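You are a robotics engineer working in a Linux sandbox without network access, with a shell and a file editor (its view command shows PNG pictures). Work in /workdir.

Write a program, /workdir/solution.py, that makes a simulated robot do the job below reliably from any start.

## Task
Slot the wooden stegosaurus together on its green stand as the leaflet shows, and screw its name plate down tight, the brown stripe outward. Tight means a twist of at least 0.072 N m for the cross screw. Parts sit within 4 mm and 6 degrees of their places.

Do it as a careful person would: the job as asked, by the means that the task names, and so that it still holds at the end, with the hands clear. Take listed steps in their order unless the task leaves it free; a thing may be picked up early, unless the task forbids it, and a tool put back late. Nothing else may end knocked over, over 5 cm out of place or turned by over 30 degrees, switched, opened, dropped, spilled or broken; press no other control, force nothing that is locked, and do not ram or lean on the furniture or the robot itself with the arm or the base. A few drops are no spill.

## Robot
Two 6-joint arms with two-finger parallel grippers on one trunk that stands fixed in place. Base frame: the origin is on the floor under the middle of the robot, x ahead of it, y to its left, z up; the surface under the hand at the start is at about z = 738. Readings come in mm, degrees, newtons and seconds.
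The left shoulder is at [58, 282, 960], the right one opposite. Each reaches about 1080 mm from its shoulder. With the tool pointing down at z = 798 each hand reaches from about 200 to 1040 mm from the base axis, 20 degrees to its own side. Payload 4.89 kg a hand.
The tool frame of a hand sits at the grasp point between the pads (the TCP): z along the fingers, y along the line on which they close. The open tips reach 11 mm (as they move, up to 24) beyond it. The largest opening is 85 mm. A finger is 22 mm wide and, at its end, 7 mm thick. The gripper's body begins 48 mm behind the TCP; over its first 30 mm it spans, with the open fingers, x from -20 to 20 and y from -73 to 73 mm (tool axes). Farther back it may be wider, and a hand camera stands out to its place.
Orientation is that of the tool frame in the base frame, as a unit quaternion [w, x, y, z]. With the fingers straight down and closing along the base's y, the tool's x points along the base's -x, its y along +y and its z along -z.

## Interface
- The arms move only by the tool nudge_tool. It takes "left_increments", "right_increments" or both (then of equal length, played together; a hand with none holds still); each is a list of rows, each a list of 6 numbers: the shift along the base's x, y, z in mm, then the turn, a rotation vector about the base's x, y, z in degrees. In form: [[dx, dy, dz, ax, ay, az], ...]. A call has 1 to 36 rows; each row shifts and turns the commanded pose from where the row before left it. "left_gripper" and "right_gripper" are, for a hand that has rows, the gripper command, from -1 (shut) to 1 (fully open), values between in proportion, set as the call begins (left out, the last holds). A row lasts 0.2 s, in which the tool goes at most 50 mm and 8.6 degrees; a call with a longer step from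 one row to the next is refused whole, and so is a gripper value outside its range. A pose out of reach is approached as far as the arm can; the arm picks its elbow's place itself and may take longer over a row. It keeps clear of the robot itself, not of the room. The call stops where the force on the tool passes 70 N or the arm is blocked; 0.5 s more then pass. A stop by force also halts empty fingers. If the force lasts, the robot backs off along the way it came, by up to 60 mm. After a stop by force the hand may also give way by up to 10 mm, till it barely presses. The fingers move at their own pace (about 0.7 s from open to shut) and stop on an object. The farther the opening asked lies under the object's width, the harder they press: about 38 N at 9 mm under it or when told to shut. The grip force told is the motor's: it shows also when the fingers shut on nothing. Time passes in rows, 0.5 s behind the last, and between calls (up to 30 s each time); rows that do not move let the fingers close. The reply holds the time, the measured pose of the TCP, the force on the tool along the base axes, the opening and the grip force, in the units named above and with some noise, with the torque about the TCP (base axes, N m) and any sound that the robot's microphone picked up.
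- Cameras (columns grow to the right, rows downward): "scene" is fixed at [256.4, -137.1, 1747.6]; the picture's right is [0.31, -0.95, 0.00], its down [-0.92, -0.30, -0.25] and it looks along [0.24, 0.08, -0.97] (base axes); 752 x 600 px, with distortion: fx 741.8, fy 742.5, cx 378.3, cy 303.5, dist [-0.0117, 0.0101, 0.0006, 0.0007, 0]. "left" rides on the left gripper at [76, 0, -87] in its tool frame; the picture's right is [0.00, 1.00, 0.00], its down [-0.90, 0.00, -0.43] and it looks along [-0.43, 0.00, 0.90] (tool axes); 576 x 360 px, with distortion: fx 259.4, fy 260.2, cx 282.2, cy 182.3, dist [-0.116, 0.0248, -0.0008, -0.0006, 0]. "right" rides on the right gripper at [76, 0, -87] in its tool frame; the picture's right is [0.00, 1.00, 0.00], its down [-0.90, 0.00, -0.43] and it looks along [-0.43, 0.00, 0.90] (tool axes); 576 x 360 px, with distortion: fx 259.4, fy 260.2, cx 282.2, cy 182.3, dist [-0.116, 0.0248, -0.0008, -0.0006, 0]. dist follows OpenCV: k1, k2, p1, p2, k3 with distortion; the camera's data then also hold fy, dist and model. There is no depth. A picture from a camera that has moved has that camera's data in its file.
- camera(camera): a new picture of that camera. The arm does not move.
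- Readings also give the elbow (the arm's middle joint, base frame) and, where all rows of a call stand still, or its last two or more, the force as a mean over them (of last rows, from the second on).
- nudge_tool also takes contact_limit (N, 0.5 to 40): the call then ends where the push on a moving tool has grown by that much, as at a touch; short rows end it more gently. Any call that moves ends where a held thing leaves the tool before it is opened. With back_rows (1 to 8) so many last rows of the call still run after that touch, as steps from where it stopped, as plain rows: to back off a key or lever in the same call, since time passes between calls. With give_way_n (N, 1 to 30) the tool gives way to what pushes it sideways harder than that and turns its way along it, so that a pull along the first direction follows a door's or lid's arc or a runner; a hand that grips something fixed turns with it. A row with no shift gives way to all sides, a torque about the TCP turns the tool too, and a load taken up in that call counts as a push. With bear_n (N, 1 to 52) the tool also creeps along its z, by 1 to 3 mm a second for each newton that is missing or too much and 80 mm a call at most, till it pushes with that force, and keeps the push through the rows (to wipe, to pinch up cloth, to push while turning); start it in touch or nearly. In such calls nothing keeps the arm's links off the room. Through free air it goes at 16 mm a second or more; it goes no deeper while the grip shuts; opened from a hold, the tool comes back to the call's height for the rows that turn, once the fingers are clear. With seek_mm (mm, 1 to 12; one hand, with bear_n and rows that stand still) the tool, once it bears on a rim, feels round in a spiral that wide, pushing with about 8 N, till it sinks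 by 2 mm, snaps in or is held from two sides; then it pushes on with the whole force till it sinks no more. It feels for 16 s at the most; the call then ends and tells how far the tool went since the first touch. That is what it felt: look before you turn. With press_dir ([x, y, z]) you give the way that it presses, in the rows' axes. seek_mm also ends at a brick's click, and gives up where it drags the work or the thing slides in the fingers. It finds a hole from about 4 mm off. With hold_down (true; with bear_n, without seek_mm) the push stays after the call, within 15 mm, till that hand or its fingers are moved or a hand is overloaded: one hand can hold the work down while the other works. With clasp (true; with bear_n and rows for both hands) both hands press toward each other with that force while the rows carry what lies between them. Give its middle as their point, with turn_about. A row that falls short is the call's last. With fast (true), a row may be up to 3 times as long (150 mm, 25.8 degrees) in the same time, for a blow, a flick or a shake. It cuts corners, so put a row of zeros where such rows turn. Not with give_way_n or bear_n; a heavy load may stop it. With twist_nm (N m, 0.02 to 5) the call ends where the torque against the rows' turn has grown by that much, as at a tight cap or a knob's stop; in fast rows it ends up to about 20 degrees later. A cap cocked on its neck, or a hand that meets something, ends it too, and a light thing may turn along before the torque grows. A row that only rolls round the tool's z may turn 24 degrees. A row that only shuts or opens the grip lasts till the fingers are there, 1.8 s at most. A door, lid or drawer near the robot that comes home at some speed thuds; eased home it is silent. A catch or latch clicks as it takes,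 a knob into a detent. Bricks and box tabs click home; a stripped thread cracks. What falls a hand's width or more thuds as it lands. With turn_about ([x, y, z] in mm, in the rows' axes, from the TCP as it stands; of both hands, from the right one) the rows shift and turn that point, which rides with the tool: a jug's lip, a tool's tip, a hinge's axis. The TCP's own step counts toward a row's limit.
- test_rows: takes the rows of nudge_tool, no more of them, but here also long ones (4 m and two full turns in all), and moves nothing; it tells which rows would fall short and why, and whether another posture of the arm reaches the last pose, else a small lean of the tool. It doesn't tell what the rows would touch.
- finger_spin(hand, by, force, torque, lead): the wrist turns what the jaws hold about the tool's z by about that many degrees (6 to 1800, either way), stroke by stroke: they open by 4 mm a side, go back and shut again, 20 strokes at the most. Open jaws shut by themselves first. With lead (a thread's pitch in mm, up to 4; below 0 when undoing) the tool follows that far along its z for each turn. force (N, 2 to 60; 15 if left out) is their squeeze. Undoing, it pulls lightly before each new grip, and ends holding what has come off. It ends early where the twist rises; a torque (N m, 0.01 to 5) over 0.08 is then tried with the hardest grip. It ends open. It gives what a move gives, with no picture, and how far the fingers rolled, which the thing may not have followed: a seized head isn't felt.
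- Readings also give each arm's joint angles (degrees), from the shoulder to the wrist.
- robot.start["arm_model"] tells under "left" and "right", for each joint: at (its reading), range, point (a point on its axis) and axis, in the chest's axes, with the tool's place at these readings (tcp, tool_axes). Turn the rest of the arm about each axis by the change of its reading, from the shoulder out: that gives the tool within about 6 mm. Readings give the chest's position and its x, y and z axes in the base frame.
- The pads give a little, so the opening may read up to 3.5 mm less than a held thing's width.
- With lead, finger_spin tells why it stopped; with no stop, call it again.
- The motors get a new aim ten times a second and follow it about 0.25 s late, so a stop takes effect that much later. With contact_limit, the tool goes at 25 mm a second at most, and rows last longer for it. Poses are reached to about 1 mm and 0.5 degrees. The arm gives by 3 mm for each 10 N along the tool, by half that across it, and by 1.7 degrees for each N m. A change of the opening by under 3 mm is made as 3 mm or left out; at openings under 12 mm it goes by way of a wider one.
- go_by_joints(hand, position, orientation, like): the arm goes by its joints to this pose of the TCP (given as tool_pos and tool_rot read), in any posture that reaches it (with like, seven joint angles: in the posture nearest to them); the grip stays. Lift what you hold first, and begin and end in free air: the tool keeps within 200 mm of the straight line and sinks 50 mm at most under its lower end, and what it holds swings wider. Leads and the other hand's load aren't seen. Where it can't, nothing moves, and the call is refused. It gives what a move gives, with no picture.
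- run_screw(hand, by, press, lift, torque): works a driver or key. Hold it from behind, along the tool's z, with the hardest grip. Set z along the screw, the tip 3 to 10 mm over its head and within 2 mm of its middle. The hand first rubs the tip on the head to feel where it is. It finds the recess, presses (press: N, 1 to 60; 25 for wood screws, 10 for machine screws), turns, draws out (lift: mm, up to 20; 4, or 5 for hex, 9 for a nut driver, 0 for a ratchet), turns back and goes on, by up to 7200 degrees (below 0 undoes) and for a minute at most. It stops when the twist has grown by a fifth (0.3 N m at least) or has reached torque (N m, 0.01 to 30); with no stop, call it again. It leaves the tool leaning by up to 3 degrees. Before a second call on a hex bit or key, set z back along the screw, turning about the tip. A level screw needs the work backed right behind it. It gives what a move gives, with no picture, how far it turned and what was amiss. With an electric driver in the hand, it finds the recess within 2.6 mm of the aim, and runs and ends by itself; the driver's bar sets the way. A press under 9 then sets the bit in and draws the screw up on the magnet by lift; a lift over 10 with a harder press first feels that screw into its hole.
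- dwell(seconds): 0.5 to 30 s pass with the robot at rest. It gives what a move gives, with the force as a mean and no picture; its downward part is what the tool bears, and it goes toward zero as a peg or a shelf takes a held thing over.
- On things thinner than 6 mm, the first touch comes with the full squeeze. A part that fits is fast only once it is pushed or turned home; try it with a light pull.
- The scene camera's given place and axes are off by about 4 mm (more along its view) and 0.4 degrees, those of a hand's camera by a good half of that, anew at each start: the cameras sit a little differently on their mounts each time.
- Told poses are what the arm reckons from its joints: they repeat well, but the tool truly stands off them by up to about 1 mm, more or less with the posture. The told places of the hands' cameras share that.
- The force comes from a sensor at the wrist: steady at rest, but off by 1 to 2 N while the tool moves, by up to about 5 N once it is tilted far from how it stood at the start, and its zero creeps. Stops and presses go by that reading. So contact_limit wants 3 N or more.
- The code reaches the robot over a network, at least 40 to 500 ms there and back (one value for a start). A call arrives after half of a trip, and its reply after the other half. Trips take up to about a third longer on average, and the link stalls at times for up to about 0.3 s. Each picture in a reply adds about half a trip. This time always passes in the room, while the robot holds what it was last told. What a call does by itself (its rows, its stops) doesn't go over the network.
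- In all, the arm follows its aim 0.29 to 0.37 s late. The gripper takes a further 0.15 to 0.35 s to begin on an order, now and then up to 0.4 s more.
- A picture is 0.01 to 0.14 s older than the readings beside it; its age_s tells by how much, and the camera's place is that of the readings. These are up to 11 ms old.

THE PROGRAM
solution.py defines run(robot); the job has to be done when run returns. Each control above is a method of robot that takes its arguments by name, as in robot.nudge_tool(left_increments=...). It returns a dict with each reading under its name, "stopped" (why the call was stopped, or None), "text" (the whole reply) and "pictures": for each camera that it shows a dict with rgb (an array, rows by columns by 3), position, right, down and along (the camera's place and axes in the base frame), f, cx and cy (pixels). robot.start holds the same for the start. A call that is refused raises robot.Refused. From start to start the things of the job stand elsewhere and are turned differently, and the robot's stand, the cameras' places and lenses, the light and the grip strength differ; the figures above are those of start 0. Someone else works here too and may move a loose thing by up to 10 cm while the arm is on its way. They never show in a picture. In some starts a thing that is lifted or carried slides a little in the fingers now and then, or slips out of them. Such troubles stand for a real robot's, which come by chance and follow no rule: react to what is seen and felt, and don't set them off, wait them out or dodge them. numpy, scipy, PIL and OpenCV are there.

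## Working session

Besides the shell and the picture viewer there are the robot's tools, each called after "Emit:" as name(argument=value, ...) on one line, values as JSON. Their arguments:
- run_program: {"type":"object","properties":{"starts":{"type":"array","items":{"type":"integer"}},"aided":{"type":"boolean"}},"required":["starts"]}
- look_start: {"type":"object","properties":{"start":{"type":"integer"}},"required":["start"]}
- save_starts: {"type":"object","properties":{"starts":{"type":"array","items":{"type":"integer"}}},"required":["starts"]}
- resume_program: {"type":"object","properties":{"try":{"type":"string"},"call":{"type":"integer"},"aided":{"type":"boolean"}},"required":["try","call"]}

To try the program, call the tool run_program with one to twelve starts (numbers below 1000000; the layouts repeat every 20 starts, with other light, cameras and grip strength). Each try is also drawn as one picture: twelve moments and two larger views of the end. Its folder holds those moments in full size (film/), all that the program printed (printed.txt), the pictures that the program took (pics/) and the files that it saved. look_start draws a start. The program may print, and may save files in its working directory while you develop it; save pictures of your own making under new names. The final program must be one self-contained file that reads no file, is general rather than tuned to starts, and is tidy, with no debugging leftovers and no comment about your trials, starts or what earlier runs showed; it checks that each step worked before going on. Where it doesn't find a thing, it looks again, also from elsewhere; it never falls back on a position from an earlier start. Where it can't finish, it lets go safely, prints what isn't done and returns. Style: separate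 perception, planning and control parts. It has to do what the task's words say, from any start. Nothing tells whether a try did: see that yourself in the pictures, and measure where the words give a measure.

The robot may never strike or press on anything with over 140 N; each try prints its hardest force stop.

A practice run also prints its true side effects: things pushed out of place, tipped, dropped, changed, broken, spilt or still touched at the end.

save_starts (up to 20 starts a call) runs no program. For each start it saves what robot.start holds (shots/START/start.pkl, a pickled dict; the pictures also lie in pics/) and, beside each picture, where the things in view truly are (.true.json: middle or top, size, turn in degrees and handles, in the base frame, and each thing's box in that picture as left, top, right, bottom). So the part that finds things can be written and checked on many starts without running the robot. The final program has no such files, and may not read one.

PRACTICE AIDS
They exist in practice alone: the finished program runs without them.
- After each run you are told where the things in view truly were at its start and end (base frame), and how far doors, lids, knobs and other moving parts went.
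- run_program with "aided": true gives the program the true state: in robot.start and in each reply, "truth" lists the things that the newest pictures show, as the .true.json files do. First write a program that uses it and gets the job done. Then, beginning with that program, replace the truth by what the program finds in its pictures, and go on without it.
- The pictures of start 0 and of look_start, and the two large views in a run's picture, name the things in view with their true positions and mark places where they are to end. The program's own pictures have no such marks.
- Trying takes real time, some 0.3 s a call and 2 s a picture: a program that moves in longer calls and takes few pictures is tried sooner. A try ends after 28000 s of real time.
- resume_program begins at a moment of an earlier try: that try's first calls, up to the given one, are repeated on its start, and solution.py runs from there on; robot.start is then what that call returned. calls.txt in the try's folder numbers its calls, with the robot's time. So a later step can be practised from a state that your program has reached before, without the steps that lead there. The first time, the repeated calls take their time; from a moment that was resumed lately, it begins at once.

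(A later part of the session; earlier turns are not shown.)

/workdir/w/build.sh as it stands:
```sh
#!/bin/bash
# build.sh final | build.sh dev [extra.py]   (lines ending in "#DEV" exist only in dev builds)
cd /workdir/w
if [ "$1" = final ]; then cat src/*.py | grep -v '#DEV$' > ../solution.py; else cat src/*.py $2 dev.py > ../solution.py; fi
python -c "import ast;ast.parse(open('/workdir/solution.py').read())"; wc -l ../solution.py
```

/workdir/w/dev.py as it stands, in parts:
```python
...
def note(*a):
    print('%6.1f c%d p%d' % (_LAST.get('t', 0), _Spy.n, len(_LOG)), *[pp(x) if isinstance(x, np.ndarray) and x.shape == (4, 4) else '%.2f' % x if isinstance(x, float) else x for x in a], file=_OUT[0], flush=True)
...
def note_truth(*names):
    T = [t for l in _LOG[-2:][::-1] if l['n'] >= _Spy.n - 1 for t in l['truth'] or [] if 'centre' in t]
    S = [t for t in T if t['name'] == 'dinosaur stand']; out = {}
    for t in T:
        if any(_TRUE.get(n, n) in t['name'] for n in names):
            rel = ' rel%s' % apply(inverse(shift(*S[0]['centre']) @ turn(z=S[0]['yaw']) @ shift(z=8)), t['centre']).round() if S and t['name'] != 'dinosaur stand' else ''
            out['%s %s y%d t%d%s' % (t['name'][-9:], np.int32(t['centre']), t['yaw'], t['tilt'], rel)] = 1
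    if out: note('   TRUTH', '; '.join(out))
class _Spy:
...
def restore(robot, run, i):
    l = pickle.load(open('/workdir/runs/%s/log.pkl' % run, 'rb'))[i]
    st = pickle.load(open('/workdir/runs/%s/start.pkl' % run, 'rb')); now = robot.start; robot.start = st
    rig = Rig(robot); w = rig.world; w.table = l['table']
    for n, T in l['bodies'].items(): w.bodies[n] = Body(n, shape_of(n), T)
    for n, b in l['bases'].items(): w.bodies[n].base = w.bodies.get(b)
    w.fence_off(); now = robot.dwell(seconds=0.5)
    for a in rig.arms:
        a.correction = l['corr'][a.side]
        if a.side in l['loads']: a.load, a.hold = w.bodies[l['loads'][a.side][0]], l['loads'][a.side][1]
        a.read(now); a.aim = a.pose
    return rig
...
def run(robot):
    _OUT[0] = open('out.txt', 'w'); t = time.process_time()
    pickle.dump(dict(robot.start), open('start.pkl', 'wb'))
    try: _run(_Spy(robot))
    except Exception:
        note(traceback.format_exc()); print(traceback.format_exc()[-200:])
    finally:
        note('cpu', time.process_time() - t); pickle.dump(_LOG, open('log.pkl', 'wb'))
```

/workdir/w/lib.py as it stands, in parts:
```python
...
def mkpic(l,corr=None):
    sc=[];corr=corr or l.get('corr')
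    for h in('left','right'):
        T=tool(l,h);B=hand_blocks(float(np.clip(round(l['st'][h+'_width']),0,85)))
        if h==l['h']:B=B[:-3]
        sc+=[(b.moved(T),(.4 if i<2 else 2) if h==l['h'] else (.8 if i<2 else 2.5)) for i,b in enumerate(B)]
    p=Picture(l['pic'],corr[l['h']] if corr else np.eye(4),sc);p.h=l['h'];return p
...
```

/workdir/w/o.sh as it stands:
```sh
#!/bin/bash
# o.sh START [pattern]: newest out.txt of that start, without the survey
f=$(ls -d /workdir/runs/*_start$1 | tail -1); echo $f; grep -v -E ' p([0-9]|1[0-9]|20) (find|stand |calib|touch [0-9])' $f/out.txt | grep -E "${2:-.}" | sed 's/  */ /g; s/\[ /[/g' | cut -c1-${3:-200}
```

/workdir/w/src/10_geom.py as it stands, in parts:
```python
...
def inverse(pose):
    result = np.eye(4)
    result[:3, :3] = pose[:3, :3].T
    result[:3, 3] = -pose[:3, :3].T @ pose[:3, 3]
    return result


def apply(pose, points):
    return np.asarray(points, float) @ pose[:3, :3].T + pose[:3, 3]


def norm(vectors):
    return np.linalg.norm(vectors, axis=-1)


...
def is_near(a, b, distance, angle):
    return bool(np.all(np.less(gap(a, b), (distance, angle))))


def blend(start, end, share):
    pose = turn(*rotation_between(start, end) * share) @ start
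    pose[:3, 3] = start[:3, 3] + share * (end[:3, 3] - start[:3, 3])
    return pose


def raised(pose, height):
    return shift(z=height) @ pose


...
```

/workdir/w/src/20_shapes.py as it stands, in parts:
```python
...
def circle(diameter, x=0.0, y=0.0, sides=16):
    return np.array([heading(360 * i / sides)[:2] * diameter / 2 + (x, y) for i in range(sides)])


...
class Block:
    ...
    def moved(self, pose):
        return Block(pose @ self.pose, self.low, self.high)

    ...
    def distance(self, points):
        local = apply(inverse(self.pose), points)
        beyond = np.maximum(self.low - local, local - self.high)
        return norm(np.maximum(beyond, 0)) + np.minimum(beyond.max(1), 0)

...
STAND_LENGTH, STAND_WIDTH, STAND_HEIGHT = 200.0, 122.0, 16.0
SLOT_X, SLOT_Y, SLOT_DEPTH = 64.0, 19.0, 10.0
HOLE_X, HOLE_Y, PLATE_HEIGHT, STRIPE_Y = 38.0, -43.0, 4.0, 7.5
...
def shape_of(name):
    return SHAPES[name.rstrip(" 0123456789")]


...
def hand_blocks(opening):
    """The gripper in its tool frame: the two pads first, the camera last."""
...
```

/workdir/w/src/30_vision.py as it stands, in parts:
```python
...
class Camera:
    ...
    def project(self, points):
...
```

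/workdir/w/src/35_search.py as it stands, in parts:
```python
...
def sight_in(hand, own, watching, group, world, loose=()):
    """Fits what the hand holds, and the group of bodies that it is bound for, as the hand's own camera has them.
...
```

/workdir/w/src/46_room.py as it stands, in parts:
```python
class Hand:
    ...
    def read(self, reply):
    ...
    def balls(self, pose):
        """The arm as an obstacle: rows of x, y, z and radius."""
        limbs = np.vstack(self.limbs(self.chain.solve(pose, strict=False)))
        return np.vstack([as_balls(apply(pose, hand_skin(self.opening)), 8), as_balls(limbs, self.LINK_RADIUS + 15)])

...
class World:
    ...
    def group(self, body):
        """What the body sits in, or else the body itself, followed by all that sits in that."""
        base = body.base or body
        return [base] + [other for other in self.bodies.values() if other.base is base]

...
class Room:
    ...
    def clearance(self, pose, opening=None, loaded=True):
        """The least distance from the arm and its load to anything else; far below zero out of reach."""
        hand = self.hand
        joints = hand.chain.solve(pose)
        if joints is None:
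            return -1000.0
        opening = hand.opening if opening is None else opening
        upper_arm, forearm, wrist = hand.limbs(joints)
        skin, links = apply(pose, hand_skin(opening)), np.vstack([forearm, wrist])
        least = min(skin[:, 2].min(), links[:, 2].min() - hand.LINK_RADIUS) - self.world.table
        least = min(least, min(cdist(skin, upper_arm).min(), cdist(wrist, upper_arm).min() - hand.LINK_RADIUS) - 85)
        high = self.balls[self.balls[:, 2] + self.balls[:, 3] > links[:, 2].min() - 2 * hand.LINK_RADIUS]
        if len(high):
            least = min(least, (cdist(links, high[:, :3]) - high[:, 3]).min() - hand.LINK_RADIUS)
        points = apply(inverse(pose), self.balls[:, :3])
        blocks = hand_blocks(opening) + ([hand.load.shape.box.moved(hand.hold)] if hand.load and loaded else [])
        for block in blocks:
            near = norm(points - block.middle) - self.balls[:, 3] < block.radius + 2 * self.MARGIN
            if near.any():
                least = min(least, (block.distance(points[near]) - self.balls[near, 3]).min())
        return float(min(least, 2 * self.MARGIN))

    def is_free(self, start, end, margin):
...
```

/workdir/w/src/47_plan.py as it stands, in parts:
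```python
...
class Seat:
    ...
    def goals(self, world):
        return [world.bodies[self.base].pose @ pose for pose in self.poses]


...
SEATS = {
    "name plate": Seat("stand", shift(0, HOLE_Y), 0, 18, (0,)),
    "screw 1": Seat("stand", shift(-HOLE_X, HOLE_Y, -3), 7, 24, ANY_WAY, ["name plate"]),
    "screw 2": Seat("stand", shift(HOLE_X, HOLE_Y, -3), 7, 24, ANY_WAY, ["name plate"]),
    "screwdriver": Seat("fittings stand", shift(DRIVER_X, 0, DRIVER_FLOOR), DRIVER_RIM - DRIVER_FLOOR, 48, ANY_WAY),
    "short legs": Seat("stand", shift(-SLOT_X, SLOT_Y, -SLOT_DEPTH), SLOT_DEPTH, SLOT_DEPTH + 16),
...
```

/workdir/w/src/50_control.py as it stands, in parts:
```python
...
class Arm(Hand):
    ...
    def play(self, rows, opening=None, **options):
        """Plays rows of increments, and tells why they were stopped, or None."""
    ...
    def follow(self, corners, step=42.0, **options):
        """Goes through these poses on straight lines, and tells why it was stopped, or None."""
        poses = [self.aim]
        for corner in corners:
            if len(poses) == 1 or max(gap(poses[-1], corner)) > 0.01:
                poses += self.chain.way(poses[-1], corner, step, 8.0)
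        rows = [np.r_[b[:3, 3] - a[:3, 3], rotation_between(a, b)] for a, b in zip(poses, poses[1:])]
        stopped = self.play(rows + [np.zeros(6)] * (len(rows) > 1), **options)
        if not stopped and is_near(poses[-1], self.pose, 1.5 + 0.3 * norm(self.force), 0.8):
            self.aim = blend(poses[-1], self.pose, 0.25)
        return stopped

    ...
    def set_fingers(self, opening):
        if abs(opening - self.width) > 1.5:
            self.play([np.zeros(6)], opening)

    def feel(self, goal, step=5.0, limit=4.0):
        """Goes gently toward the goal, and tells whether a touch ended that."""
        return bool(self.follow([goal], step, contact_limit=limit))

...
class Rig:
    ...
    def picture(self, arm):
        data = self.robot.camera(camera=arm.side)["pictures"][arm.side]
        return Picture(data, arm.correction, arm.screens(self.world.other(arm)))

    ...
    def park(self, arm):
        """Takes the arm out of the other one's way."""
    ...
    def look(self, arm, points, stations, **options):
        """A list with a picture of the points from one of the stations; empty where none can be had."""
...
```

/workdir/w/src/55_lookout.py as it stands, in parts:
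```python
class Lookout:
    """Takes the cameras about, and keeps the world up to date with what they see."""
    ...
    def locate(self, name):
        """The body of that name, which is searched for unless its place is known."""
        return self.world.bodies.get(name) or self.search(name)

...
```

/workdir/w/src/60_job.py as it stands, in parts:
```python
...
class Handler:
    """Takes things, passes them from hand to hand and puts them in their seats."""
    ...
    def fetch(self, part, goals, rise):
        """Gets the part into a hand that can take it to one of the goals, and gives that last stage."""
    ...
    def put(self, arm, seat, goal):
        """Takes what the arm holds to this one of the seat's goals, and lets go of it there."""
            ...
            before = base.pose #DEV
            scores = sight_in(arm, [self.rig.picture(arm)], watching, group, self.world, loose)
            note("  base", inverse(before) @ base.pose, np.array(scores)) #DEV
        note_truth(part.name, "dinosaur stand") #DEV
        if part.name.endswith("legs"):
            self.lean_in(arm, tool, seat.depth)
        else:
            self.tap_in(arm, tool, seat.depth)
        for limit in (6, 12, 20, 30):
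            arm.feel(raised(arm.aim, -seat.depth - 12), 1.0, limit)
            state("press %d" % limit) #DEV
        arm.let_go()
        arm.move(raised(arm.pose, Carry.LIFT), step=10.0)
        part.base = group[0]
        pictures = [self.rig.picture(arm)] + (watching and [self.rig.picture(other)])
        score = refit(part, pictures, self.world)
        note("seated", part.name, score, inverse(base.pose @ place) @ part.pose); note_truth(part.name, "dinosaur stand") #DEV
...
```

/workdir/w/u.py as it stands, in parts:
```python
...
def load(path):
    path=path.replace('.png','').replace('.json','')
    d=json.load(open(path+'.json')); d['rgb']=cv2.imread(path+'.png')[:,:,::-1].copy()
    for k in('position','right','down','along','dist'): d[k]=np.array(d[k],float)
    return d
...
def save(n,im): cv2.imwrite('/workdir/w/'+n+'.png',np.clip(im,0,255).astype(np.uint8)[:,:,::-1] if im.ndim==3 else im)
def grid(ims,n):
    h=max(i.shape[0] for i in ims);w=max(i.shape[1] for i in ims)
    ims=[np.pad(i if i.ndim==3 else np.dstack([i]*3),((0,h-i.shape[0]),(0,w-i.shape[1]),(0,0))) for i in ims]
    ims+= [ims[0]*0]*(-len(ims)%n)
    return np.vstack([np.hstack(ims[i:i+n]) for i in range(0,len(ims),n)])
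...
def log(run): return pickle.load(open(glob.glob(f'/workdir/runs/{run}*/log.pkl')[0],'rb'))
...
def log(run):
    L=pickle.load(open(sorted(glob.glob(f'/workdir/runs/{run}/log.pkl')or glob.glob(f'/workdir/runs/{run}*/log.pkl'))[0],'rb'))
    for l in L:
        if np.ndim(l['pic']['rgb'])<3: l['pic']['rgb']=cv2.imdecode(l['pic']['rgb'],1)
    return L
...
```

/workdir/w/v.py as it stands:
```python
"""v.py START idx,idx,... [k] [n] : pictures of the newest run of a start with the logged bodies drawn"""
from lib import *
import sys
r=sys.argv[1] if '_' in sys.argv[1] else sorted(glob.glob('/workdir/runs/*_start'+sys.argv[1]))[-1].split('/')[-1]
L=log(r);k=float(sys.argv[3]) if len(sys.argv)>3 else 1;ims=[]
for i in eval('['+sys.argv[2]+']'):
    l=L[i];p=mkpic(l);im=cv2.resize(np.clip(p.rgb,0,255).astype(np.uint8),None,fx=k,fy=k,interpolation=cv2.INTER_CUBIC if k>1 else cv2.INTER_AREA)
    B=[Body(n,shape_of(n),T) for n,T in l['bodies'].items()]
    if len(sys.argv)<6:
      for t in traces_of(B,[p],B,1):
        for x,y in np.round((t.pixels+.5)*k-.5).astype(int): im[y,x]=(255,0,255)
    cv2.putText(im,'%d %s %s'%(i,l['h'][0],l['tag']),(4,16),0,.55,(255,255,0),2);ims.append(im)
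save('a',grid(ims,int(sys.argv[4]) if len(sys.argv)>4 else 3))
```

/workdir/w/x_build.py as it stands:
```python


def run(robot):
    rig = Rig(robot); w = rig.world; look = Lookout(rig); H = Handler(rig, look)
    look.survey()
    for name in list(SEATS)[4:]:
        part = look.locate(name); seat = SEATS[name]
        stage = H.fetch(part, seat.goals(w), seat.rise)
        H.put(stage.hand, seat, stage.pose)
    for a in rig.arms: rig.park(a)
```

```bash
cd /workdir/w
python - <<'E'
p='/workdir/w/src/20_shapes.py';s=open(p).read()
s=s.replace("64.0, 19.0, 10.0","64.0, 19.0, 12.0")
open(p,'w').write(s)
p='/workdir/w/src/50_control.py';s=open(p).read()
s=s.replace('''        if not stopped and is_near(poses[-1], self.pose, 1.5 + 0.3 * norm(self.force), 0.8):
            self.aim = blend(poses[-1], self.pose, 0.25)
''','''        if not stopped and is_near(poses[-1], self.pose, 1.5, 0.8):
            self.aim = blend(poses[-1], self.pose, 0.25)
        elif not stopped and norm(self.force) > 4:
            self.aim = poses[-1]
''')
s=s.replace('''            self.play([np.zeros(6)], opening)
''','''            aim = self.aim
            if not self.play([np.zeros(6)], opening):
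                self.aim = aim
''')
open(p,'w').write(s)
p='/workdir/w/src/60_job.py';s=open(p).read()
s=s.replace("(6, 12, 20, 30)","(5, 9, 14)")
open(p,'w').write(s)
p='/workdir/w/dev.py';s=open(p).read()
s=s.replace('''                ex = [''','''                h = k.get('hand') or ('left' if 'left_increments' in k else 'right')
                print('c%d' % _Spy.n, name, h, {a: np.round(np.sum(b, 0), 1).tolist() + [len(b)] if 'incr' in a else b for a, b in k.items()}, d[h + '_tool_pos'], d[h + '_contact_force'], d[h + '_torque'], d[h + '_width'], d['stopped'], d.get('heard'), file=open('calls.log', 'a'))
                ex = [''')
s=s.replace("print(traceback.format_exc()[-200:])","print(traceback.format_exc()[-100:])")
open(p,'w').write(s)
E
./build.sh dev x_build.py
```

```text
2059 ../solution.py
```

Emit:
run_program(starts=[6], aided=true)

```text
start 6: the program ran to its end; ended at 266 s after 120 calls; force stops 0; side effects: dino spine is still touched; picture: runs/024_start6/film.png
truly, at the start (base frame, mm): dinosaur stand middle [439.0, -73.0, 749.0], turned -86.0 degrees; short leg frame middle [509.0, -323.0, 787.0], turned 6.0 degrees; tall leg frame middle [550.0, 232.0, 795.0], turned 12.0 degrees; red rib middle [460.0, 212.0, 784.0], turned 12.0 degrees; orange rib middle [463.0, -327.0, 794.0], turned 6.0 degrees; yellow rib middle [505.0, 222.0, 789.0], turned 12.0 degrees; blue rib middle [416.0, 202.0, 777.0], turned 12.0 degrees; tail spike piece middle [418.0, -332.0, 769.0], turned 6.0 degrees; dinosaur backbone middle [560.0, -40.0, 793.0], turned -90.0 degrees; dinosaur head middle [408.0, 76.0, 752.0], turned -47.0 degrees; name plate middle [308.0, -10.0, 763.0], turned -92.0 degrees; cross screw middle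 [467.0, -234.0, 744.0], turned 23.0 degrees; cross screw middle [537.0, -257.0, 744.0], turned 137.0 degrees; backbone rest middle [560.0, -26.0, 771.0], turned -90.0 degrees; slotted stand middle [483.0, 217.0, 748.0], turned -78.0 degrees; stegosaurus leaflet middle [737.0, -47.0, 873.0], turned -90.0 degrees
truly, at the end (base frame, mm): dinosaur stand middle [440.0, -77.0, 749.0], turned -85.0 degrees; short leg frame middle [454.0, -12.0, 787.0], turned 95.0 degrees; tall leg frame middle [465.0, -139.0, 796.0], turned -85.0 degrees; red rib middle [460.0, 212.0, 784.0], turned 12.0 degrees; orange rib middle [464.0, -327.0, 794.0], turned 6.0 degrees; yellow rib middle [505.0, 222.0, 789.0], turned 12.0 degrees; blue rib middle [416.0, 202.0, 777.0], turned 12.0 degrees; tail spike piece middle [418.0, -332.0, 769.0], turned 6.0 degrees; dinosaur backbone middle [560.0, -40.0, 833.0], turned -91.0 degrees; dinosaur head middle [408.0, 76.0, 752.0], turned -47.0 degrees; name plate middle [308.0, -10.0, 763.0], turned -92.0 degrees; cross screw middle [467.0, -234.0, 744.0], turned 23.0 degrees; cross screw middle [537.0, -257.0, 744.0], turned 137.0 degrees; backbone rest middle [560.0, -26.0, 771.0], turned -90.0 degrees; stegosaurus leaflet middle [737.0, -47.0, 873.0], turned -90.0 degrees; slotted stand middle [483.0, 217.0, 748.0], turned -78.0 degrees
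ise Trouble(f"the {arm.side} arm has no free way")
<run_path>.Trouble: the left arm has no free way
```

```bash
cd /workdir/w && ./o.sh 6 | grep -v -E 'sighted|base' | cut -d' ' -f3- | head -120
```

```text
/workdir/runs/024_start6
c56 p20 plan short legs right [0.00 0.00 86.42 | 180.00 0.00 90.00] 0.00
c59 p21 hover short legs 0.75 [509.43 -322.85 744.64 | -0.00 -0.14 5.63] [0.16 0.25 -0.01 | -0.00 -0.14 0.02]
c59 p21 TRUTH leg frame [509 -323 787] y6 t0 rel[254. 52. 30.]
c63 p21 grasp short legs 4.90 5.00 [-0.4 -0.2 0.2]
c70 p23 hover [-1.01 -0.95 19.90 | -0.01 0.31 0.22] [-0.3 -0.1 0.2] [0.02 -0.04 0.01]
c72 p25 TRUTH aur stand [439 -73 749] y-86 t0; leg frame [454 -8 806] y94 t0 rel[-64. 19. 49.]
c75 p25 tap -0.18 -1.84
c76 p25 rolled [-2.48 -0.08 9.86 | 0.06 0.23 -0.18] [0.1 -1.3 0. ] [0.01 0.01 -0.02]
c77 p25 press 5 [-2.33 -0.00 2.66 | 0.17 0.11 -0.18] [0.2 0.1 -1.3] [-0.01 0.02 0.02]
c78 p25 press 9 [-1.95 -0.28 -0.24 | -0.06 0.12 -0.18] [0.3 -0.3 0.4] [0.01 0.02 0. ]
c79 p25 press 14 [-2.01 -0.26 -0.34 | -0.17 0.24 -0.18] [0.4 -0.3 0.3] [0.01 -0.07 -0.01]
c83 p27 seated short legs 0.72 [-2.33 -0.07 -0.38 | -0.02 0.49 -0.14]
c83 p27 TRUTH aur stand [439 -75 749] y-86 t0; leg frame [453 -10 787] y95 t0 rel[-64. 19. 30.]
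c83 p27 plan tall legs right [0.00 0.00 103.22 | 180.00 0.00 90.00] 0.00
c86 p28 hover tall legs 0.82 [550.58 231.44 744.93 | 0.00 0.10 -167.91] [-0.54 0.70 -0.02 | 0.00 0.10 -0.45]
c86 p28 TRUTH leg frame [550 232 795] y12 t0 rel[-299. 132. 38.]
c90 p28 grasp tall legs 5.20 5.00 [0.1 -0.5 0.6]
c97 p30 hover [-0.09 -0.86 19.00 | -0.29 0.21 0.02] [-0.4 0. -0.1] [0.01 -0.04 0.02]
c99 p32 TRUTH aur stand [439 -75 749] y-86 t0; leg frame [464 -137 814] y-86 t0 rel[64. 21. 57.]
c102 p32 tap 0.22 -0.97
c103 p32 rolled [-2.13 -0.88 10.75 | -0.05 0.25 0.12] [0.3 -0.9 -0.6] [0.09 0.04 -0.02]
c104 p32 press 5 [-2.34 -1.09 0.65 | -0.16 0.25 0.12] [0.1 0.3 0.4] [-0.02 -0.08 -0.01]
c105 p32 press 9 [-2.25 -1.19 0.65 | -0.16 0.25 0.12] [0.5 0.3 0.4] [-0.04 0. -0.01]
c106 p32 press 14 [-2.05 -1.21 0.65 | -0.16 0.25 0.12] [0.6 0.3 0.7] [-0.01 -0.06 -0.01]
c110 p34 seated tall legs 0.76 [-2.03 -0.94 0.78 | -0.15 0.25 0.13]
c110 p34 TRUTH aur stand [440 -77 749] y-85 t0; leg frame [465 -139 796] y-85 t0 rel[64. 20. 39.]
c110 p34 plan backbone left [14.00 0.00 80.68 | 180.00 0.00 180.00] 0.00
c114 p35 hover backbone 0.63 [560.08 -26.45 752.15 | -0.08 0.02 -90.32] [0.33 -0.74 0.01 | -0.08 0.02 -0.08]
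c114 p35 TRUTH backbone [560 -40 793] y-90 t0 rel[-26. 123. 36.]
c118 p35 grasp backbone 4.90 5.00 [0. 0. 0.5]
c120 p35 Traceback (most recent call last):
"solution.py", line 2055, in run
_run(_Spy(robot))

"solution.py", line 1995, in run
seat, stage.pose)

"solution.py", line 1923, in put
tool(seat.rise))

"solution.py", line 1678, in travel
Trouble(f"the {arm.side} arm has no free way")
left arm has no free way
c120 p35 cpu 38.05
```

```bash
cd /workdir/w && python - <<'E'
p='/workdir/w/src/46_room.py';s=open(p).read()
s=s.replace('''        blocks = hand_blocks(opening) + ([hand.load.shape.box.moved(hand.hold)] if hand.load and loaded else [])
        for block in blocks:
''','''        for block in hand_blocks(opening):
''')
s=s.replace('''        return float(min(least, 2 * self.MARGIN))
''','''        if hand.load and loaded:
            shape, points = hand.load.shape, apply(inverse(hand.hold), points)
            near = shape.box.distance(points) - self.balls[:, 3] < 2 * self.MARGIN
            least = (cdist(shape.cloud, points[near]) - self.balls[near, 3]).min(initial=least)
            least = min(least, apply(pose @ hand.hold, shape.cloud)[:, 2].min() - self.world.table)
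        return float(min(least, 2 * self.MARGIN))
''')
open(p,'w').write(s)
E
cat > x_build.py <<'E'


def run(robot):
    rig = restore(robot, '024_start6', 34); w = rig.world; look = Lookout(rig); H = Handler(rig, look)
    for name in list(SEATS)[6:]:
        part = look.locate(name); seat = SEATS[name]
        stage = H.fetch(part, seat.goals(w), seat.rise)
        H.put(stage.hand, seat, stage.pose)
    for a in rig.arms: rig.park(a)
E
./build.sh dev x_build.py
```

```text
2062 ../solution.py
```

Emit:
resume_program(try="024_start6", call=114, aided=true)

```text
start 6: the program ran to its end; ended at 372 s after 60 calls; force stops 0; side effects: dino spine is still touched; picture: runs/025_start6/film.png
truly, at the start (base frame, mm): dinosaur stand middle [439.0, -73.0, 749.0], turned -86.0 degrees; short leg frame middle [509.0, -323.0, 787.0], turned 6.0 degrees; tall leg frame middle [550.0, 232.0, 795.0], turned 12.0 degrees; red rib middle [460.0, 212.0, 784.0], turned 12.0 degrees; orange rib middle [463.0, -327.0, 794.0], turned 6.0 degrees; yellow rib middle [505.0, 222.0, 789.0], turned 12.0 degrees; blue rib middle [416.0, 202.0, 777.0], turned 12.0 degrees; tail spike piece middle [418.0, -332.0, 769.0], turned 6.0 degrees; dinosaur backbone middle [560.0, -40.0, 793.0], turned -90.0 degrees; dinosaur head middle [408.0, 76.0, 752.0], turned -47.0 degrees; name plate middle [308.0, -10.0, 763.0], turned -92.0 degrees; cross screw middle [467.0, -234.0, 744.0], turned 23.0 degrees; cross screw middle [537.0, -257.0, 744.0], turned 137.0 degrees; backbone rest middle [560.0, -26.0, 771.0], turned -90.0 degrees; slotted stand middle [483.0, 217.0, 748.0], turned -78.0 degrees; stegosaurus leaflet middle [737.0, -47.0, 873.0], turned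 -90.0 degrees
truly, at the end (base frame, mm): dinosaur stand middle [441.0, -76.0, 749.0], turned -85.0 degrees; short leg frame middle [455.0, -12.0, 787.0], turned 95.0 degrees; tall leg frame middle [466.0, -139.0, 795.0], turned -85.0 degrees; red rib middle [460.0, 212.0, 784.0], turned 12.0 degrees; orange rib middle [464.0, -327.0, 794.0], turned 6.0 degrees; yellow rib middle [505.0, 222.0, 789.0], turned 12.0 degrees; blue rib middle [416.0, 202.0, 777.0], turned 12.0 degrees; tail spike piece middle [418.0, -332.0, 769.0], turned 6.0 degrees; dinosaur backbone middle [462.0, -89.0, 840.0], turned -86.0 degrees; dinosaur head middle [408.0, 76.0, 752.0], turned -47.0 degrees; name plate middle [308.0, -10.0, 763.0], turned -92.0 degrees; cross screw middle [467.0, -234.0, 744.0], turned 23.0 degrees; cross screw middle [537.0, -257.0, 744.0], turned 137.0 degrees; stubby screwdriver middle [300.0, -214.0, 793.0], turned 84.0 degrees; backbone rest middle [560.0, -26.0, 771.0], turned -90.0 degrees; fittings stand middle [304.0, -106.0, 759.0], turned -92.0 degrees
   raise Trouble(f"the {arm.load.name} didn't go in")
<run_path>.Trouble: the backbone didn't go in
```

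```bash
cd /workdir/w && ./o.sh 6 | grep -v -E 'sighted|press [59]' | cut -d' ' -f3- | head -120
```

```text
/workdir/runs/025_start6
c1 p0 plan backbone left [14.00 0.00 80.68 | 180.00 0.00 180.00] 0.00
c3 p1 hover backbone 0.59 [560.12 -26.18 752.14 | 0.02 0.03 -90.31] [0.06 -0.70 -0.00 | 0.02 0.03 -0.08]
c3 p1 TRUTH backbone [560 -40 793] y-90 t0 rel[-26. 123. 36.]
c7 p1 grasp backbone 4.90 5.00 [0.1 -0.2 0.3]
c13 p3 base [2.17 0.07 0.13 | -0.03 -0.04 0.26] [0.6 0.71]
c14 p3 hover [-0.03 0.01 20.29 | -0.03 0.26 -0.15] [0.6 1.4 1.3] [0.13 0.05 0.02]
c16 p5 base [0.07 -0.09 0.18 | 0.02 -0.07 0.01] [0.55 0.76]
c16 p5 TRUTH aur stand [440 -78 749] y-85 t0; backbone [460 -89 849] y-86 t0 rel[13. 19. 92.]
c18 p5 tap [0.02 -0.29 12.03 | -0.11 0.10 -0.01] [0.1 0.7 0.9] [0.01 -0.03 0.02]
c20 p5 tap [0.00 -0.28 12.35 | -0.02 0.17 -0.01] [0. 0.8 0.1] [0.05 -0.05 0.01]
c22 p5 tap [1.04 -0.03 11.48 | 0.02 -0.56 0.07] [0. -0.5 0.8] [-0.09 -0.01 0. ]
c24 p5 tap [-1.07 0.59 12.31 | 0.07 0.41 0.07] [0.2 0.3 0.5] [0.01 0.01 0. ]
c26 p5 tap [-0.21 0.49 11.99 | 0.21 -0.08 -0.02] [0.8 0.3 0.5] [-0.04 0.03 0.01]
c28 p5 tap [1.13 -0.00 11.42 | -0.29 -0.38 0.07] [0.7 0.1 0.8] [-0.05 0.02 -0.01]
c30 p5 tap [-0.15 -0.45 12.39 | 0.31 0.32 0.07] [0. 0.4 0.6] [-0.05 0.01 0. ]
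c32 p5 tap [0.43 -0.71 11.98 | -0.20 -0.14 -0.09] [0.3 0.5 0.7] [-0.11 0.03 0.01]
c34 p5 tap [-0.36 0.62 12.08 | -0.20 -0.14 0.07] [0.5 0.1 -0.2] [-0.05 0.06 0.02]
c36 p5 tap [-0.52 -0.18 12.47 | 0.38 0.24 -0.02] [0.9 0.3 0.4] [0.01 0.06 0.02]
c38 p5 tap [0.58 0.08 12.18 | -0.20 -0.14 -0.50] [0.3 0.9 0.3] [-0.08 0.06 0.04]
c40 p5 tap [-0.28 0.35 11.96 | -0.12 -0.23 -0.01] [0.4 0.4 0.4] [-0.08 0.07 -0.01]
c42 p5 tap [0.32 -1.36 12.47 | -0.10 0.26 0.56] [0.3 0.2 0.7] [-0.03 0.04 -0.01]
c44 p5 tap [-0.28 1.25 12.33 | 0.21 0.08 -0.26] [0.2 0.4 0.9] [0. 0.01 0. ]
c46 p5 tap [-1.07 -0.60 11.58 | -0.04 -0.15 0.07] [0.3 0.8 0.9] [0. 0.09 -0.03]
c48 p5 tap [1.81 -0.93 12.17 | -0.04 -0.15 0.07] [0.3 0.8 -0.1] [0.08 0.07 -0.03]
c50 p5 tap [-0.13 1.42 12.12 | -0.03 0.01 0.07] [-0.1 0.5 0.7] [-0.08 0.01 0. ]
c52 p5 tap [-0.49 -0.43 12.41 | 0.13 0.01 0.07] [1.1 0.2 1.3] [-0.05 0.05 0.02]
c54 p5 tap [0.47 0.67 11.65 | 0.14 0.17 -0.25] [0.6 0.4 -0.1] [0.09 0.01 0.02]
c56 p5 tap [-2.11 -0.30 11.35 | 0.14 0.17 0.07] [0.2 0.9 0.4] [-0.06 0.03 -0.01]
c58 p5 tap [1.88 -1.57 11.26 | -0.28 -0.22 0.07] [0.5 1.3 0. ] [0.02 0.06 -0.01]
c60 p5 tap [0.34 1.63 11.15 | 0.30 0.16 0.07] [0.4 0.4 0.5] [-0.1 0.08 0. ]
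c60 p5 Traceback (most recent call last):
"solution.py", line 2058, in run
_run(_Spy(robot))

"solution.py", line 1998, in run
seat, stage.pose)

"solution.py", line 1944, in put
tool, seat.depth)

"solution.py", line 1982, in tap_in
Trouble(f"the {arm.load.name} didn't go in")
backbone didn't go in
c60 p5 cpu 1.97
```

```bash
cd /workdir/w && python v.py 025_start6 "1,2,3,4" 1.6 2
```

```text
(no output)
```

View /workdir/w/a.png

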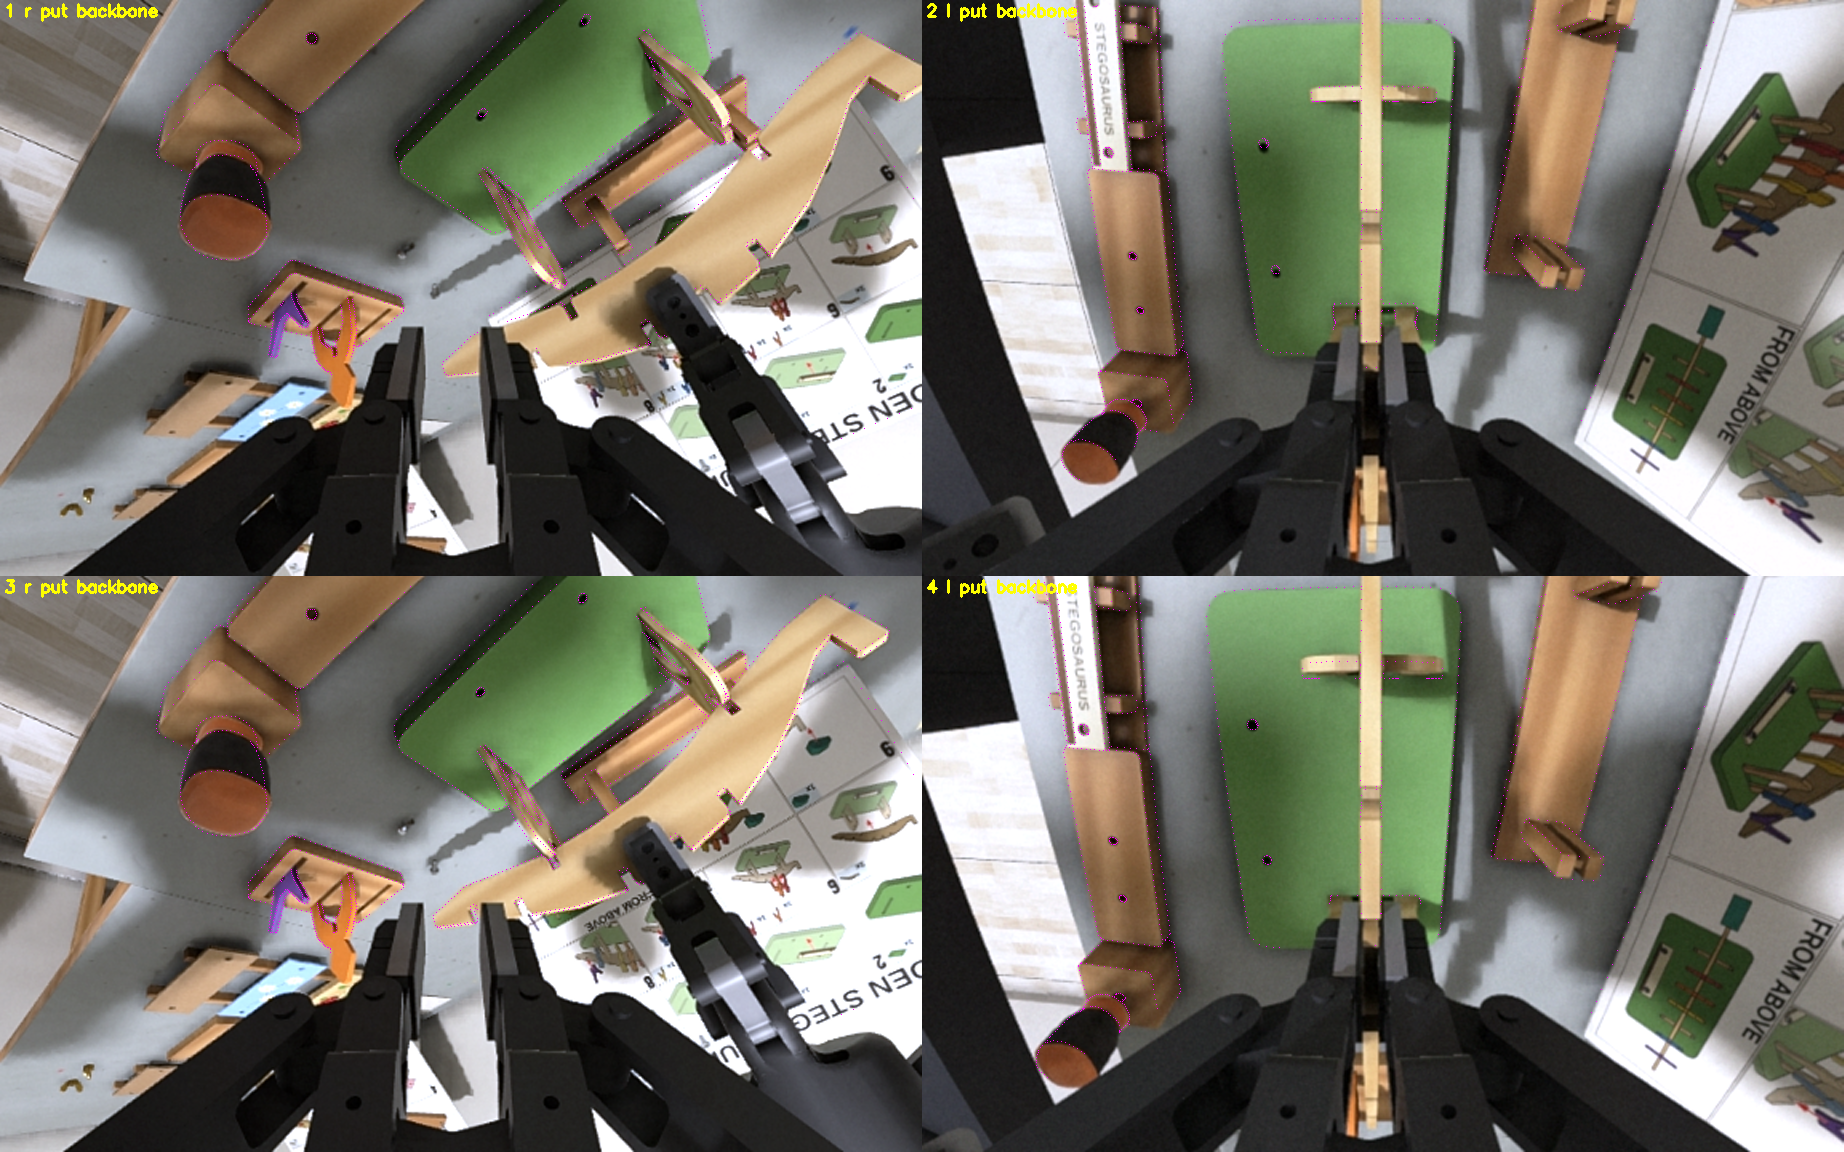

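```bash
cd /workdir/w && cat >> lib.py <<'E'
def face(l,name,ur,vr,res=.15,gain=1.,axis=0,T=None):
    """rectified view of a flat part's near face; axis = its thin axis"""
    p=mkpic(l);T=l['bodies'][name] if T is None else T
    A,B=np.meshgrid(np.arange(*ur,res),np.arange(vr[1],vr[0],-res));s=2.5*np.sign(apply(inverse(T),p.eye)[axis])
    P=np.dstack([A*0+s,A,B] if axis==0 else [A,A*0+s,B])
    im=np.clip(cv2.remap(p.rgb,np.float32(p.project(apply(T,P))),None,cv2.INTER_CUBIC)*gain,0,255).astype(np.uint8)
    S=shape_of(name).points
    for q in S[np.abs(S[:,axis]-s)<.01]: cv2.circle(im,(int((q[1-axis]-ur[0])/res),int((vr[1]-q[2])/res)),1,(255,0,255),-1)
    return im
E
cat > t22.py <<'E'
from lib import *
L=log('025_start6');M=log('024_start6')
print([(i,l['h'],l['tag']) for i,l in enumerate(M)][20:])
a=[face(L[3],'backbone',(30,100),(10,80),axis=1),face(L[3],'backbone',(-100,-30),(0,70),axis=1),face(L[1],'backbone',(30,100),(10,80),axis=1)]
a+=[face(M[33],'tall legs',(-35,35),(50,120),T=M[34]['bodies']['tall legs']),face(M[26],'short legs',(-35,35),(30,100),T=M[27]['bodies']['short legs']),face(L[1],'backbone',(-100,-30),(0,70),axis=1)]
save('a',grid(a,3))
E
python t22.py
```

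```text
[(20, 'right', 'take short legs'), (21, 'left', 'put short legs'), (22, 'right', 'put short legs'), (23, 'left', 'put short legs'), (24, 'right', 'put short legs'), (25, 'right', 'put short legs'), (26, 'left', 'put short legs'), (27, 'right', 'take tall legs'), (28, 'left', 'put tall legs'), (29, 'right', 'put tall legs'), (30, 'left', 'put tall legs'), (31, 'right', 'put tall legs'), (32, 'right', 'put tall legs'), (33, 'left', 'put tall legs'), (34, 'left', 'take backbone')]
```

View /workdir/w/a.png

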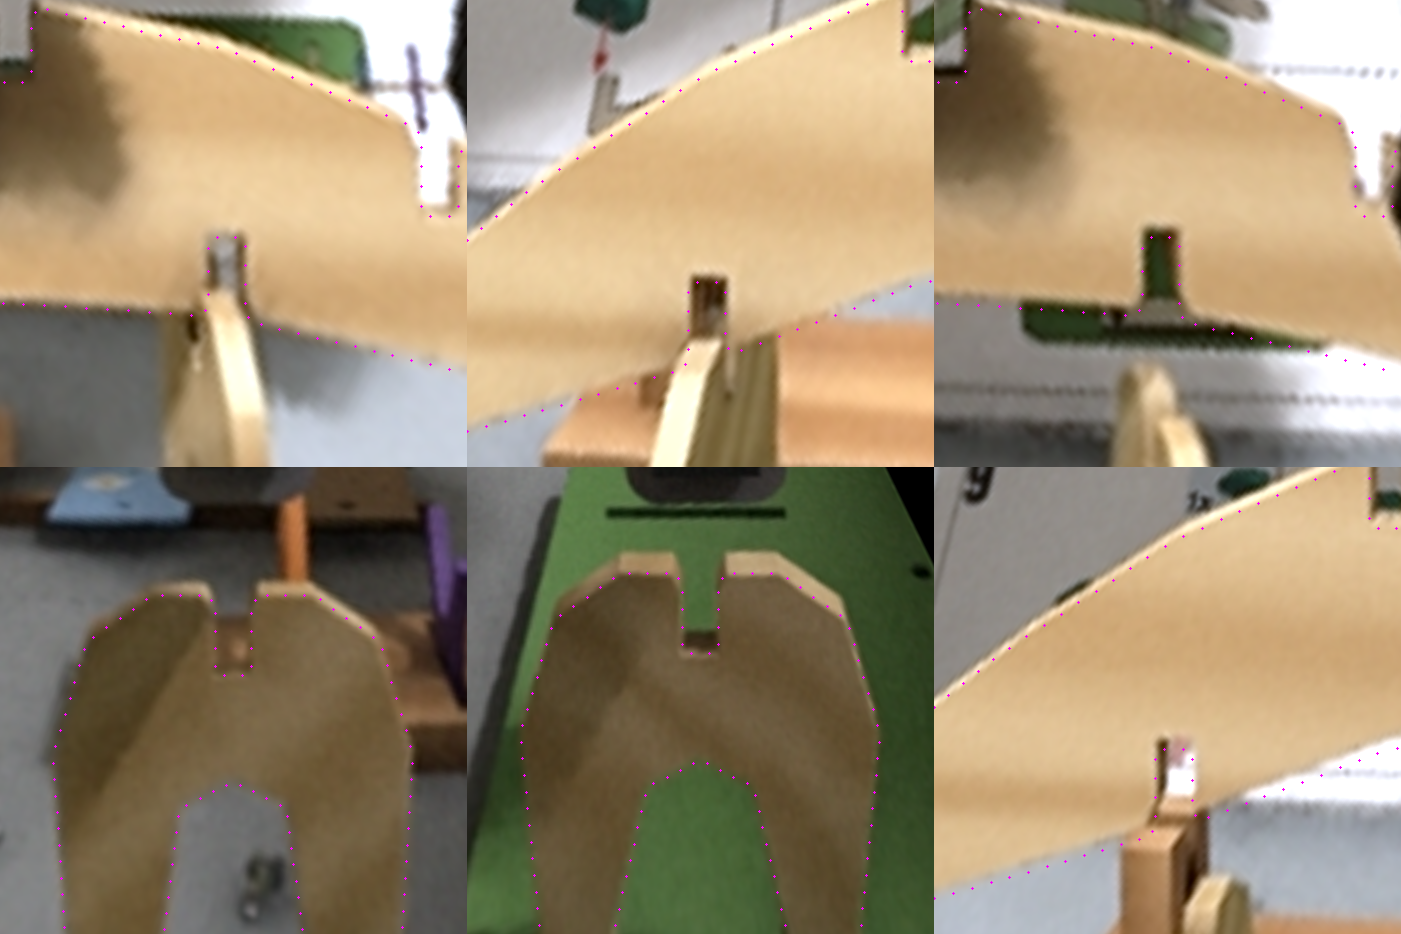

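```bash
cd /workdir/w && sed -n '1,2p;128,134p' ../runs/025_start6/calls.txt; sed -n '14,18p' ../runs/025_start6/calls.log | cut -c1-330; cat > x_ins.py <<'E'


def run(robot):
    rig = restore(robot, '025_start6', 4); w = rig.world; look = Lookout(rig); H = Handler(rig, look)
    arm, other = rig.arms; seat = SEATS['backbone']; base = w.bodies['stand']
    def state(what): note("  ", what, inverse(seat.goals(w)[0]) @ arm.pose @ arm.hold, arm.force, arm.torque)
    for limit in (7, 10, 14, 18):
        arm.feel(raised(arm.aim, -20), 0.8, limit); state(limit)
        h = arm.hold
        sight_in(arm, [rig.picture(arm)], [rig.picture(other)], w.group(base), w); note_truth('backbone')
E
./build.sh dev x_ins.py
```

```text
1 1.4 s nudge_tool
2 3.2 s nudge_tool
128 280.1 s nudge_tool
129 280.5 s camera
130 280.9 s camera
131 283.1 s nudge_tool
132 286.1 s nudge_tool
133 287.6 s nudge_tool
134 290.1 s nudge_tool
c19 nudge_tool left {'left_increments': [0.1, 0.2, 2.5, -0.1, -0.1, 0.0, 3], 'contact_limit': 4.0} [460.4, -89.7, 882.7] [0.2, 0.3, -0.7] [-0.04, 0.0, 0.01] 4.9 None None
c20 nudge_tool left {'left_increments': [0.0, 0.1, -8.4, -0.0, -0.0, 0.0, 15], 'contact_limit': 5.0} [460.4, -89.7, 881.1] [0.0, 0.8, 0.1] [0.05, -0.05, 0.01] 4.9 stopped in row 8 (left hand): the force on the tool changed by as much as was asked; the commanded pose now lies on the row's line, as far along as the tool got None
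c21 nudge_tool left {'left_increments': [0.3, -0.2, 2.2, -0.2, -0.0, 0.0, 3], 'contact_limit': 4.0} [460.4, -90.3, 882.8] [0.2, 1.1, -0.4] [0.03, -0.02, -0.01] 4.9 None None
c22 nudge_tool left {'left_increments': [0.1, 0.1, -8.4, 0.1, 0.0, -0.0, 15], 'contact_limit': 5.0} [460.6, -89.7, 880.4] [0.0, -0.5, 0.8] [-0.09, -0.01, 0.0] 4.9 stopped in row 8 (left hand): the force on the tool changed by as much as was asked; the commanded pose now lies on the row's line, as far along as the tool got None
c23 nudge_tool left {'left_increments': [0.4, 0.7, 2.9, 0.6, 0.1, -0.1, 3], 'contact_limit': 4.0} [461.1, -89.3, 882.8] [0.0, -0.5, -1.5] [0.0, -0.02, 0.0] 4.9 None None
2063 ../solution.py
```

Emit:
resume_program(try="025_start6", call=132, aided=true)

```text
start 6: the program ran to its end; ended at 286 s after 0 calls; force stops 0; side effects: dino spine is still touched; picture: runs/026_start6/film.png
truly, at the start (base frame, mm): dinosaur stand middle [439.0, -73.0, 749.0], turned -86.0 degrees; short leg frame middle [509.0, -323.0, 787.0], turned 6.0 degrees; tall leg frame middle [550.0, 232.0, 795.0], turned 12.0 degrees; red rib middle [460.0, 212.0, 784.0], turned 12.0 degrees; orange rib middle [463.0, -327.0, 794.0], turned 6.0 degrees; yellow rib middle [505.0, 222.0, 789.0], turned 12.0 degrees; blue rib middle [416.0, 202.0, 777.0], turned 12.0 degrees; tail spike piece middle [418.0, -332.0, 769.0], turned 6.0 degrees; dinosaur backbone middle [560.0, -40.0, 793.0], turned -90.0 degrees; dinosaur head middle [408.0, 76.0, 752.0], turned -47.0 degrees; name plate middle [308.0, -10.0, 763.0], turned -92.0 degrees; cross screw middle [467.0, -234.0, 744.0], turned 23.0 degrees; cross screw middle [537.0, -257.0, 744.0], turned 137.0 degrees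; backbone rest middle [560.0, -26.0, 771.0], turned -90.0 degrees; slotted stand middle [483.0, 217.0, 748.0], turned -78.0 degrees; stegosaurus leaflet middle [737.0, -47.0, 873.0], turned -90.0 degrees
truly, at the end (base frame, mm): dinosaur stand middle [440.0, -78.0, 749.0], turned -85.0 degrees; short leg frame middle [454.0, -12.0, 787.0], turned 95.0 degrees; tall leg frame middle [464.0, -138.0, 795.0], turned -85.0 degrees; red rib middle [460.0, 212.0, 784.0], turned 12.0 degrees; orange rib middle [464.0, -327.0, 794.0], turned 6.0 degrees; yellow rib middle [505.0, 222.0, 789.0], turned 12.0 degrees; blue rib middle [416.0, 202.0, 777.0], turned 12.0 degrees; tail spike piece middle [418.0, -332.0, 769.0], turned 6.0 degrees; dinosaur backbone middle [460.0, -89.0, 841.0], turned -86.0 degrees; dinosaur head middle [408.0, 76.0, 752.0], turned -47.0 degrees; name plate middle [308.0, -10.0, 763.0], turned -92.0 degrees; cross screw middle [467.0, -234.0, 744.0], turned 23.0 degrees; cross screw middle [537.0, -257.0, 744.0], turned 137.0 degrees; stubby screwdriver middle [300.0, -214.0, 793.0], turned 84.0 degrees; backbone rest middle [560.0, -26.0, 771.0], turned -90.0 degrees; fittings stand middle [304.0, -106.0, 759.0], turned -92.0 degrees
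_
    self.lens = start["pictures"][side]
                ~~~~~~~~~~~~~~~~~^^^^^^
KeyError: 'right'
```

```bash
cd /workdir/w && ./o.sh 6 | cut -d' ' -f3- | head -40
```

```text
/workdir/runs/026_start6
c0 p0 Traceback (most recent call last):
"solution.py", line 2059, in run
_run(_Spy(robot))

"solution.py", line 1994, in run
= restore(robot, '025_start6', 4); w = rig.world; look = Lookout(rig); H = Handler(rig, look)
"solution.py", line 2043, in restore
= Rig(robot); w = rig.world; w.table = l['table']
"solution.py", line 1650, in __init__
= [Arm("left", robot), Arm("right", robot)]

"solution.py", line 1568, in __init__
robot.start)

"solution.py", line 1185, in __init__
= start["pictures"][side]


c0 p0 cpu 0.00
```

```bash
cd /workdir/w && cp ../runs/024_start6/start.pkl ../runs/025_start6/start.pkl && sed -i "s/; now = robot.start; robot.start = st/; robot.start = st; pickle.dump(st, open('start.pkl', 'wb'))/" dev.py && ./build.sh dev x_ins.py
```

```text
2063 ../solution.py
```

Emit:
resume_program(try="025_start6", call=132, aided=true)

```text
start 6: the program ran to its end; ended at 303 s after 13 calls; force stops 0; side effects: dino spine is still touched; picture: runs/027_start6/film.png
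truly, at the start (base frame, mm): dinosaur stand middle [439.0, -73.0, 749.0], turned -86.0 degrees; short leg frame middle [509.0, -323.0, 787.0], turned 6.0 degrees; tall leg frame middle [550.0, 232.0, 795.0], turned 12.0 degrees; red rib middle [460.0, 212.0, 784.0], turned 12.0 degrees; orange rib middle [463.0, -327.0, 794.0], turned 6.0 degrees; yellow rib middle [505.0, 222.0, 789.0], turned 12.0 degrees; blue rib middle [416.0, 202.0, 777.0], turned 12.0 degrees; tail spike piece middle [418.0, -332.0, 769.0], turned 6.0 degrees; dinosaur backbone middle [560.0, -40.0, 793.0], turned -90.0 degrees; dinosaur head middle [408.0, 76.0, 752.0], turned -47.0 degrees; name plate middle [308.0, -10.0, 763.0], turned -92.0 degrees; cross screw middle [467.0, -234.0, 744.0], turned 23.0 degrees; cross screw middle [537.0, -257.0, 744.0], turned 137.0 degrees; backbone rest middle [560.0, -26.0, 771.0], turned -90.0 degrees; slotted stand middle [483.0, 217.0, 748.0], turned -78.0 degrees; stegosaurus leaflet middle [737.0, -47.0, 873.0], turned -90.0 degrees
truly, at the end (base frame, mm): dinosaur stand middle [440.0, -78.0, 749.0], turned -85.0 degrees; short leg frame middle [454.0, -14.0, 787.0], turned 95.0 degrees; tall leg frame middle [464.0, -139.0, 795.0], turned -85.0 degrees; red rib middle [460.0, 212.0, 784.0], turned 12.0 degrees; orange rib middle [464.0, -327.0, 794.0], turned 6.0 degrees; yellow rib middle [505.0, 222.0, 789.0], turned 12.0 degrees; blue rib middle [416.0, 202.0, 777.0], turned 12.0 degrees; tail spike piece middle [418.0, -332.0, 769.0], turned 6.0 degrees; dinosaur backbone middle [461.0, -91.0, 838.0], turned -86.0 degrees; dinosaur head middle [408.0, 76.0, 752.0], turned -47.0 degrees; name plate middle [308.0, -10.0, 763.0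], turned -92.0 degrees; cross screw middle [467.0, -234.0, 744.0], turned 23.0 degrees; cross screw middle [537.0, -257.0, 744.0], turned 137.0 degrees; stubby screwdriver middle [300.0, -214.0, 793.0], turned 84.0 degrees; backbone rest middle [560.0, -26.0, 771.0], turned -90.0 degrees; fittings stand middle [304.0, -106.0, 759.0], turned -92.0 degrees
```

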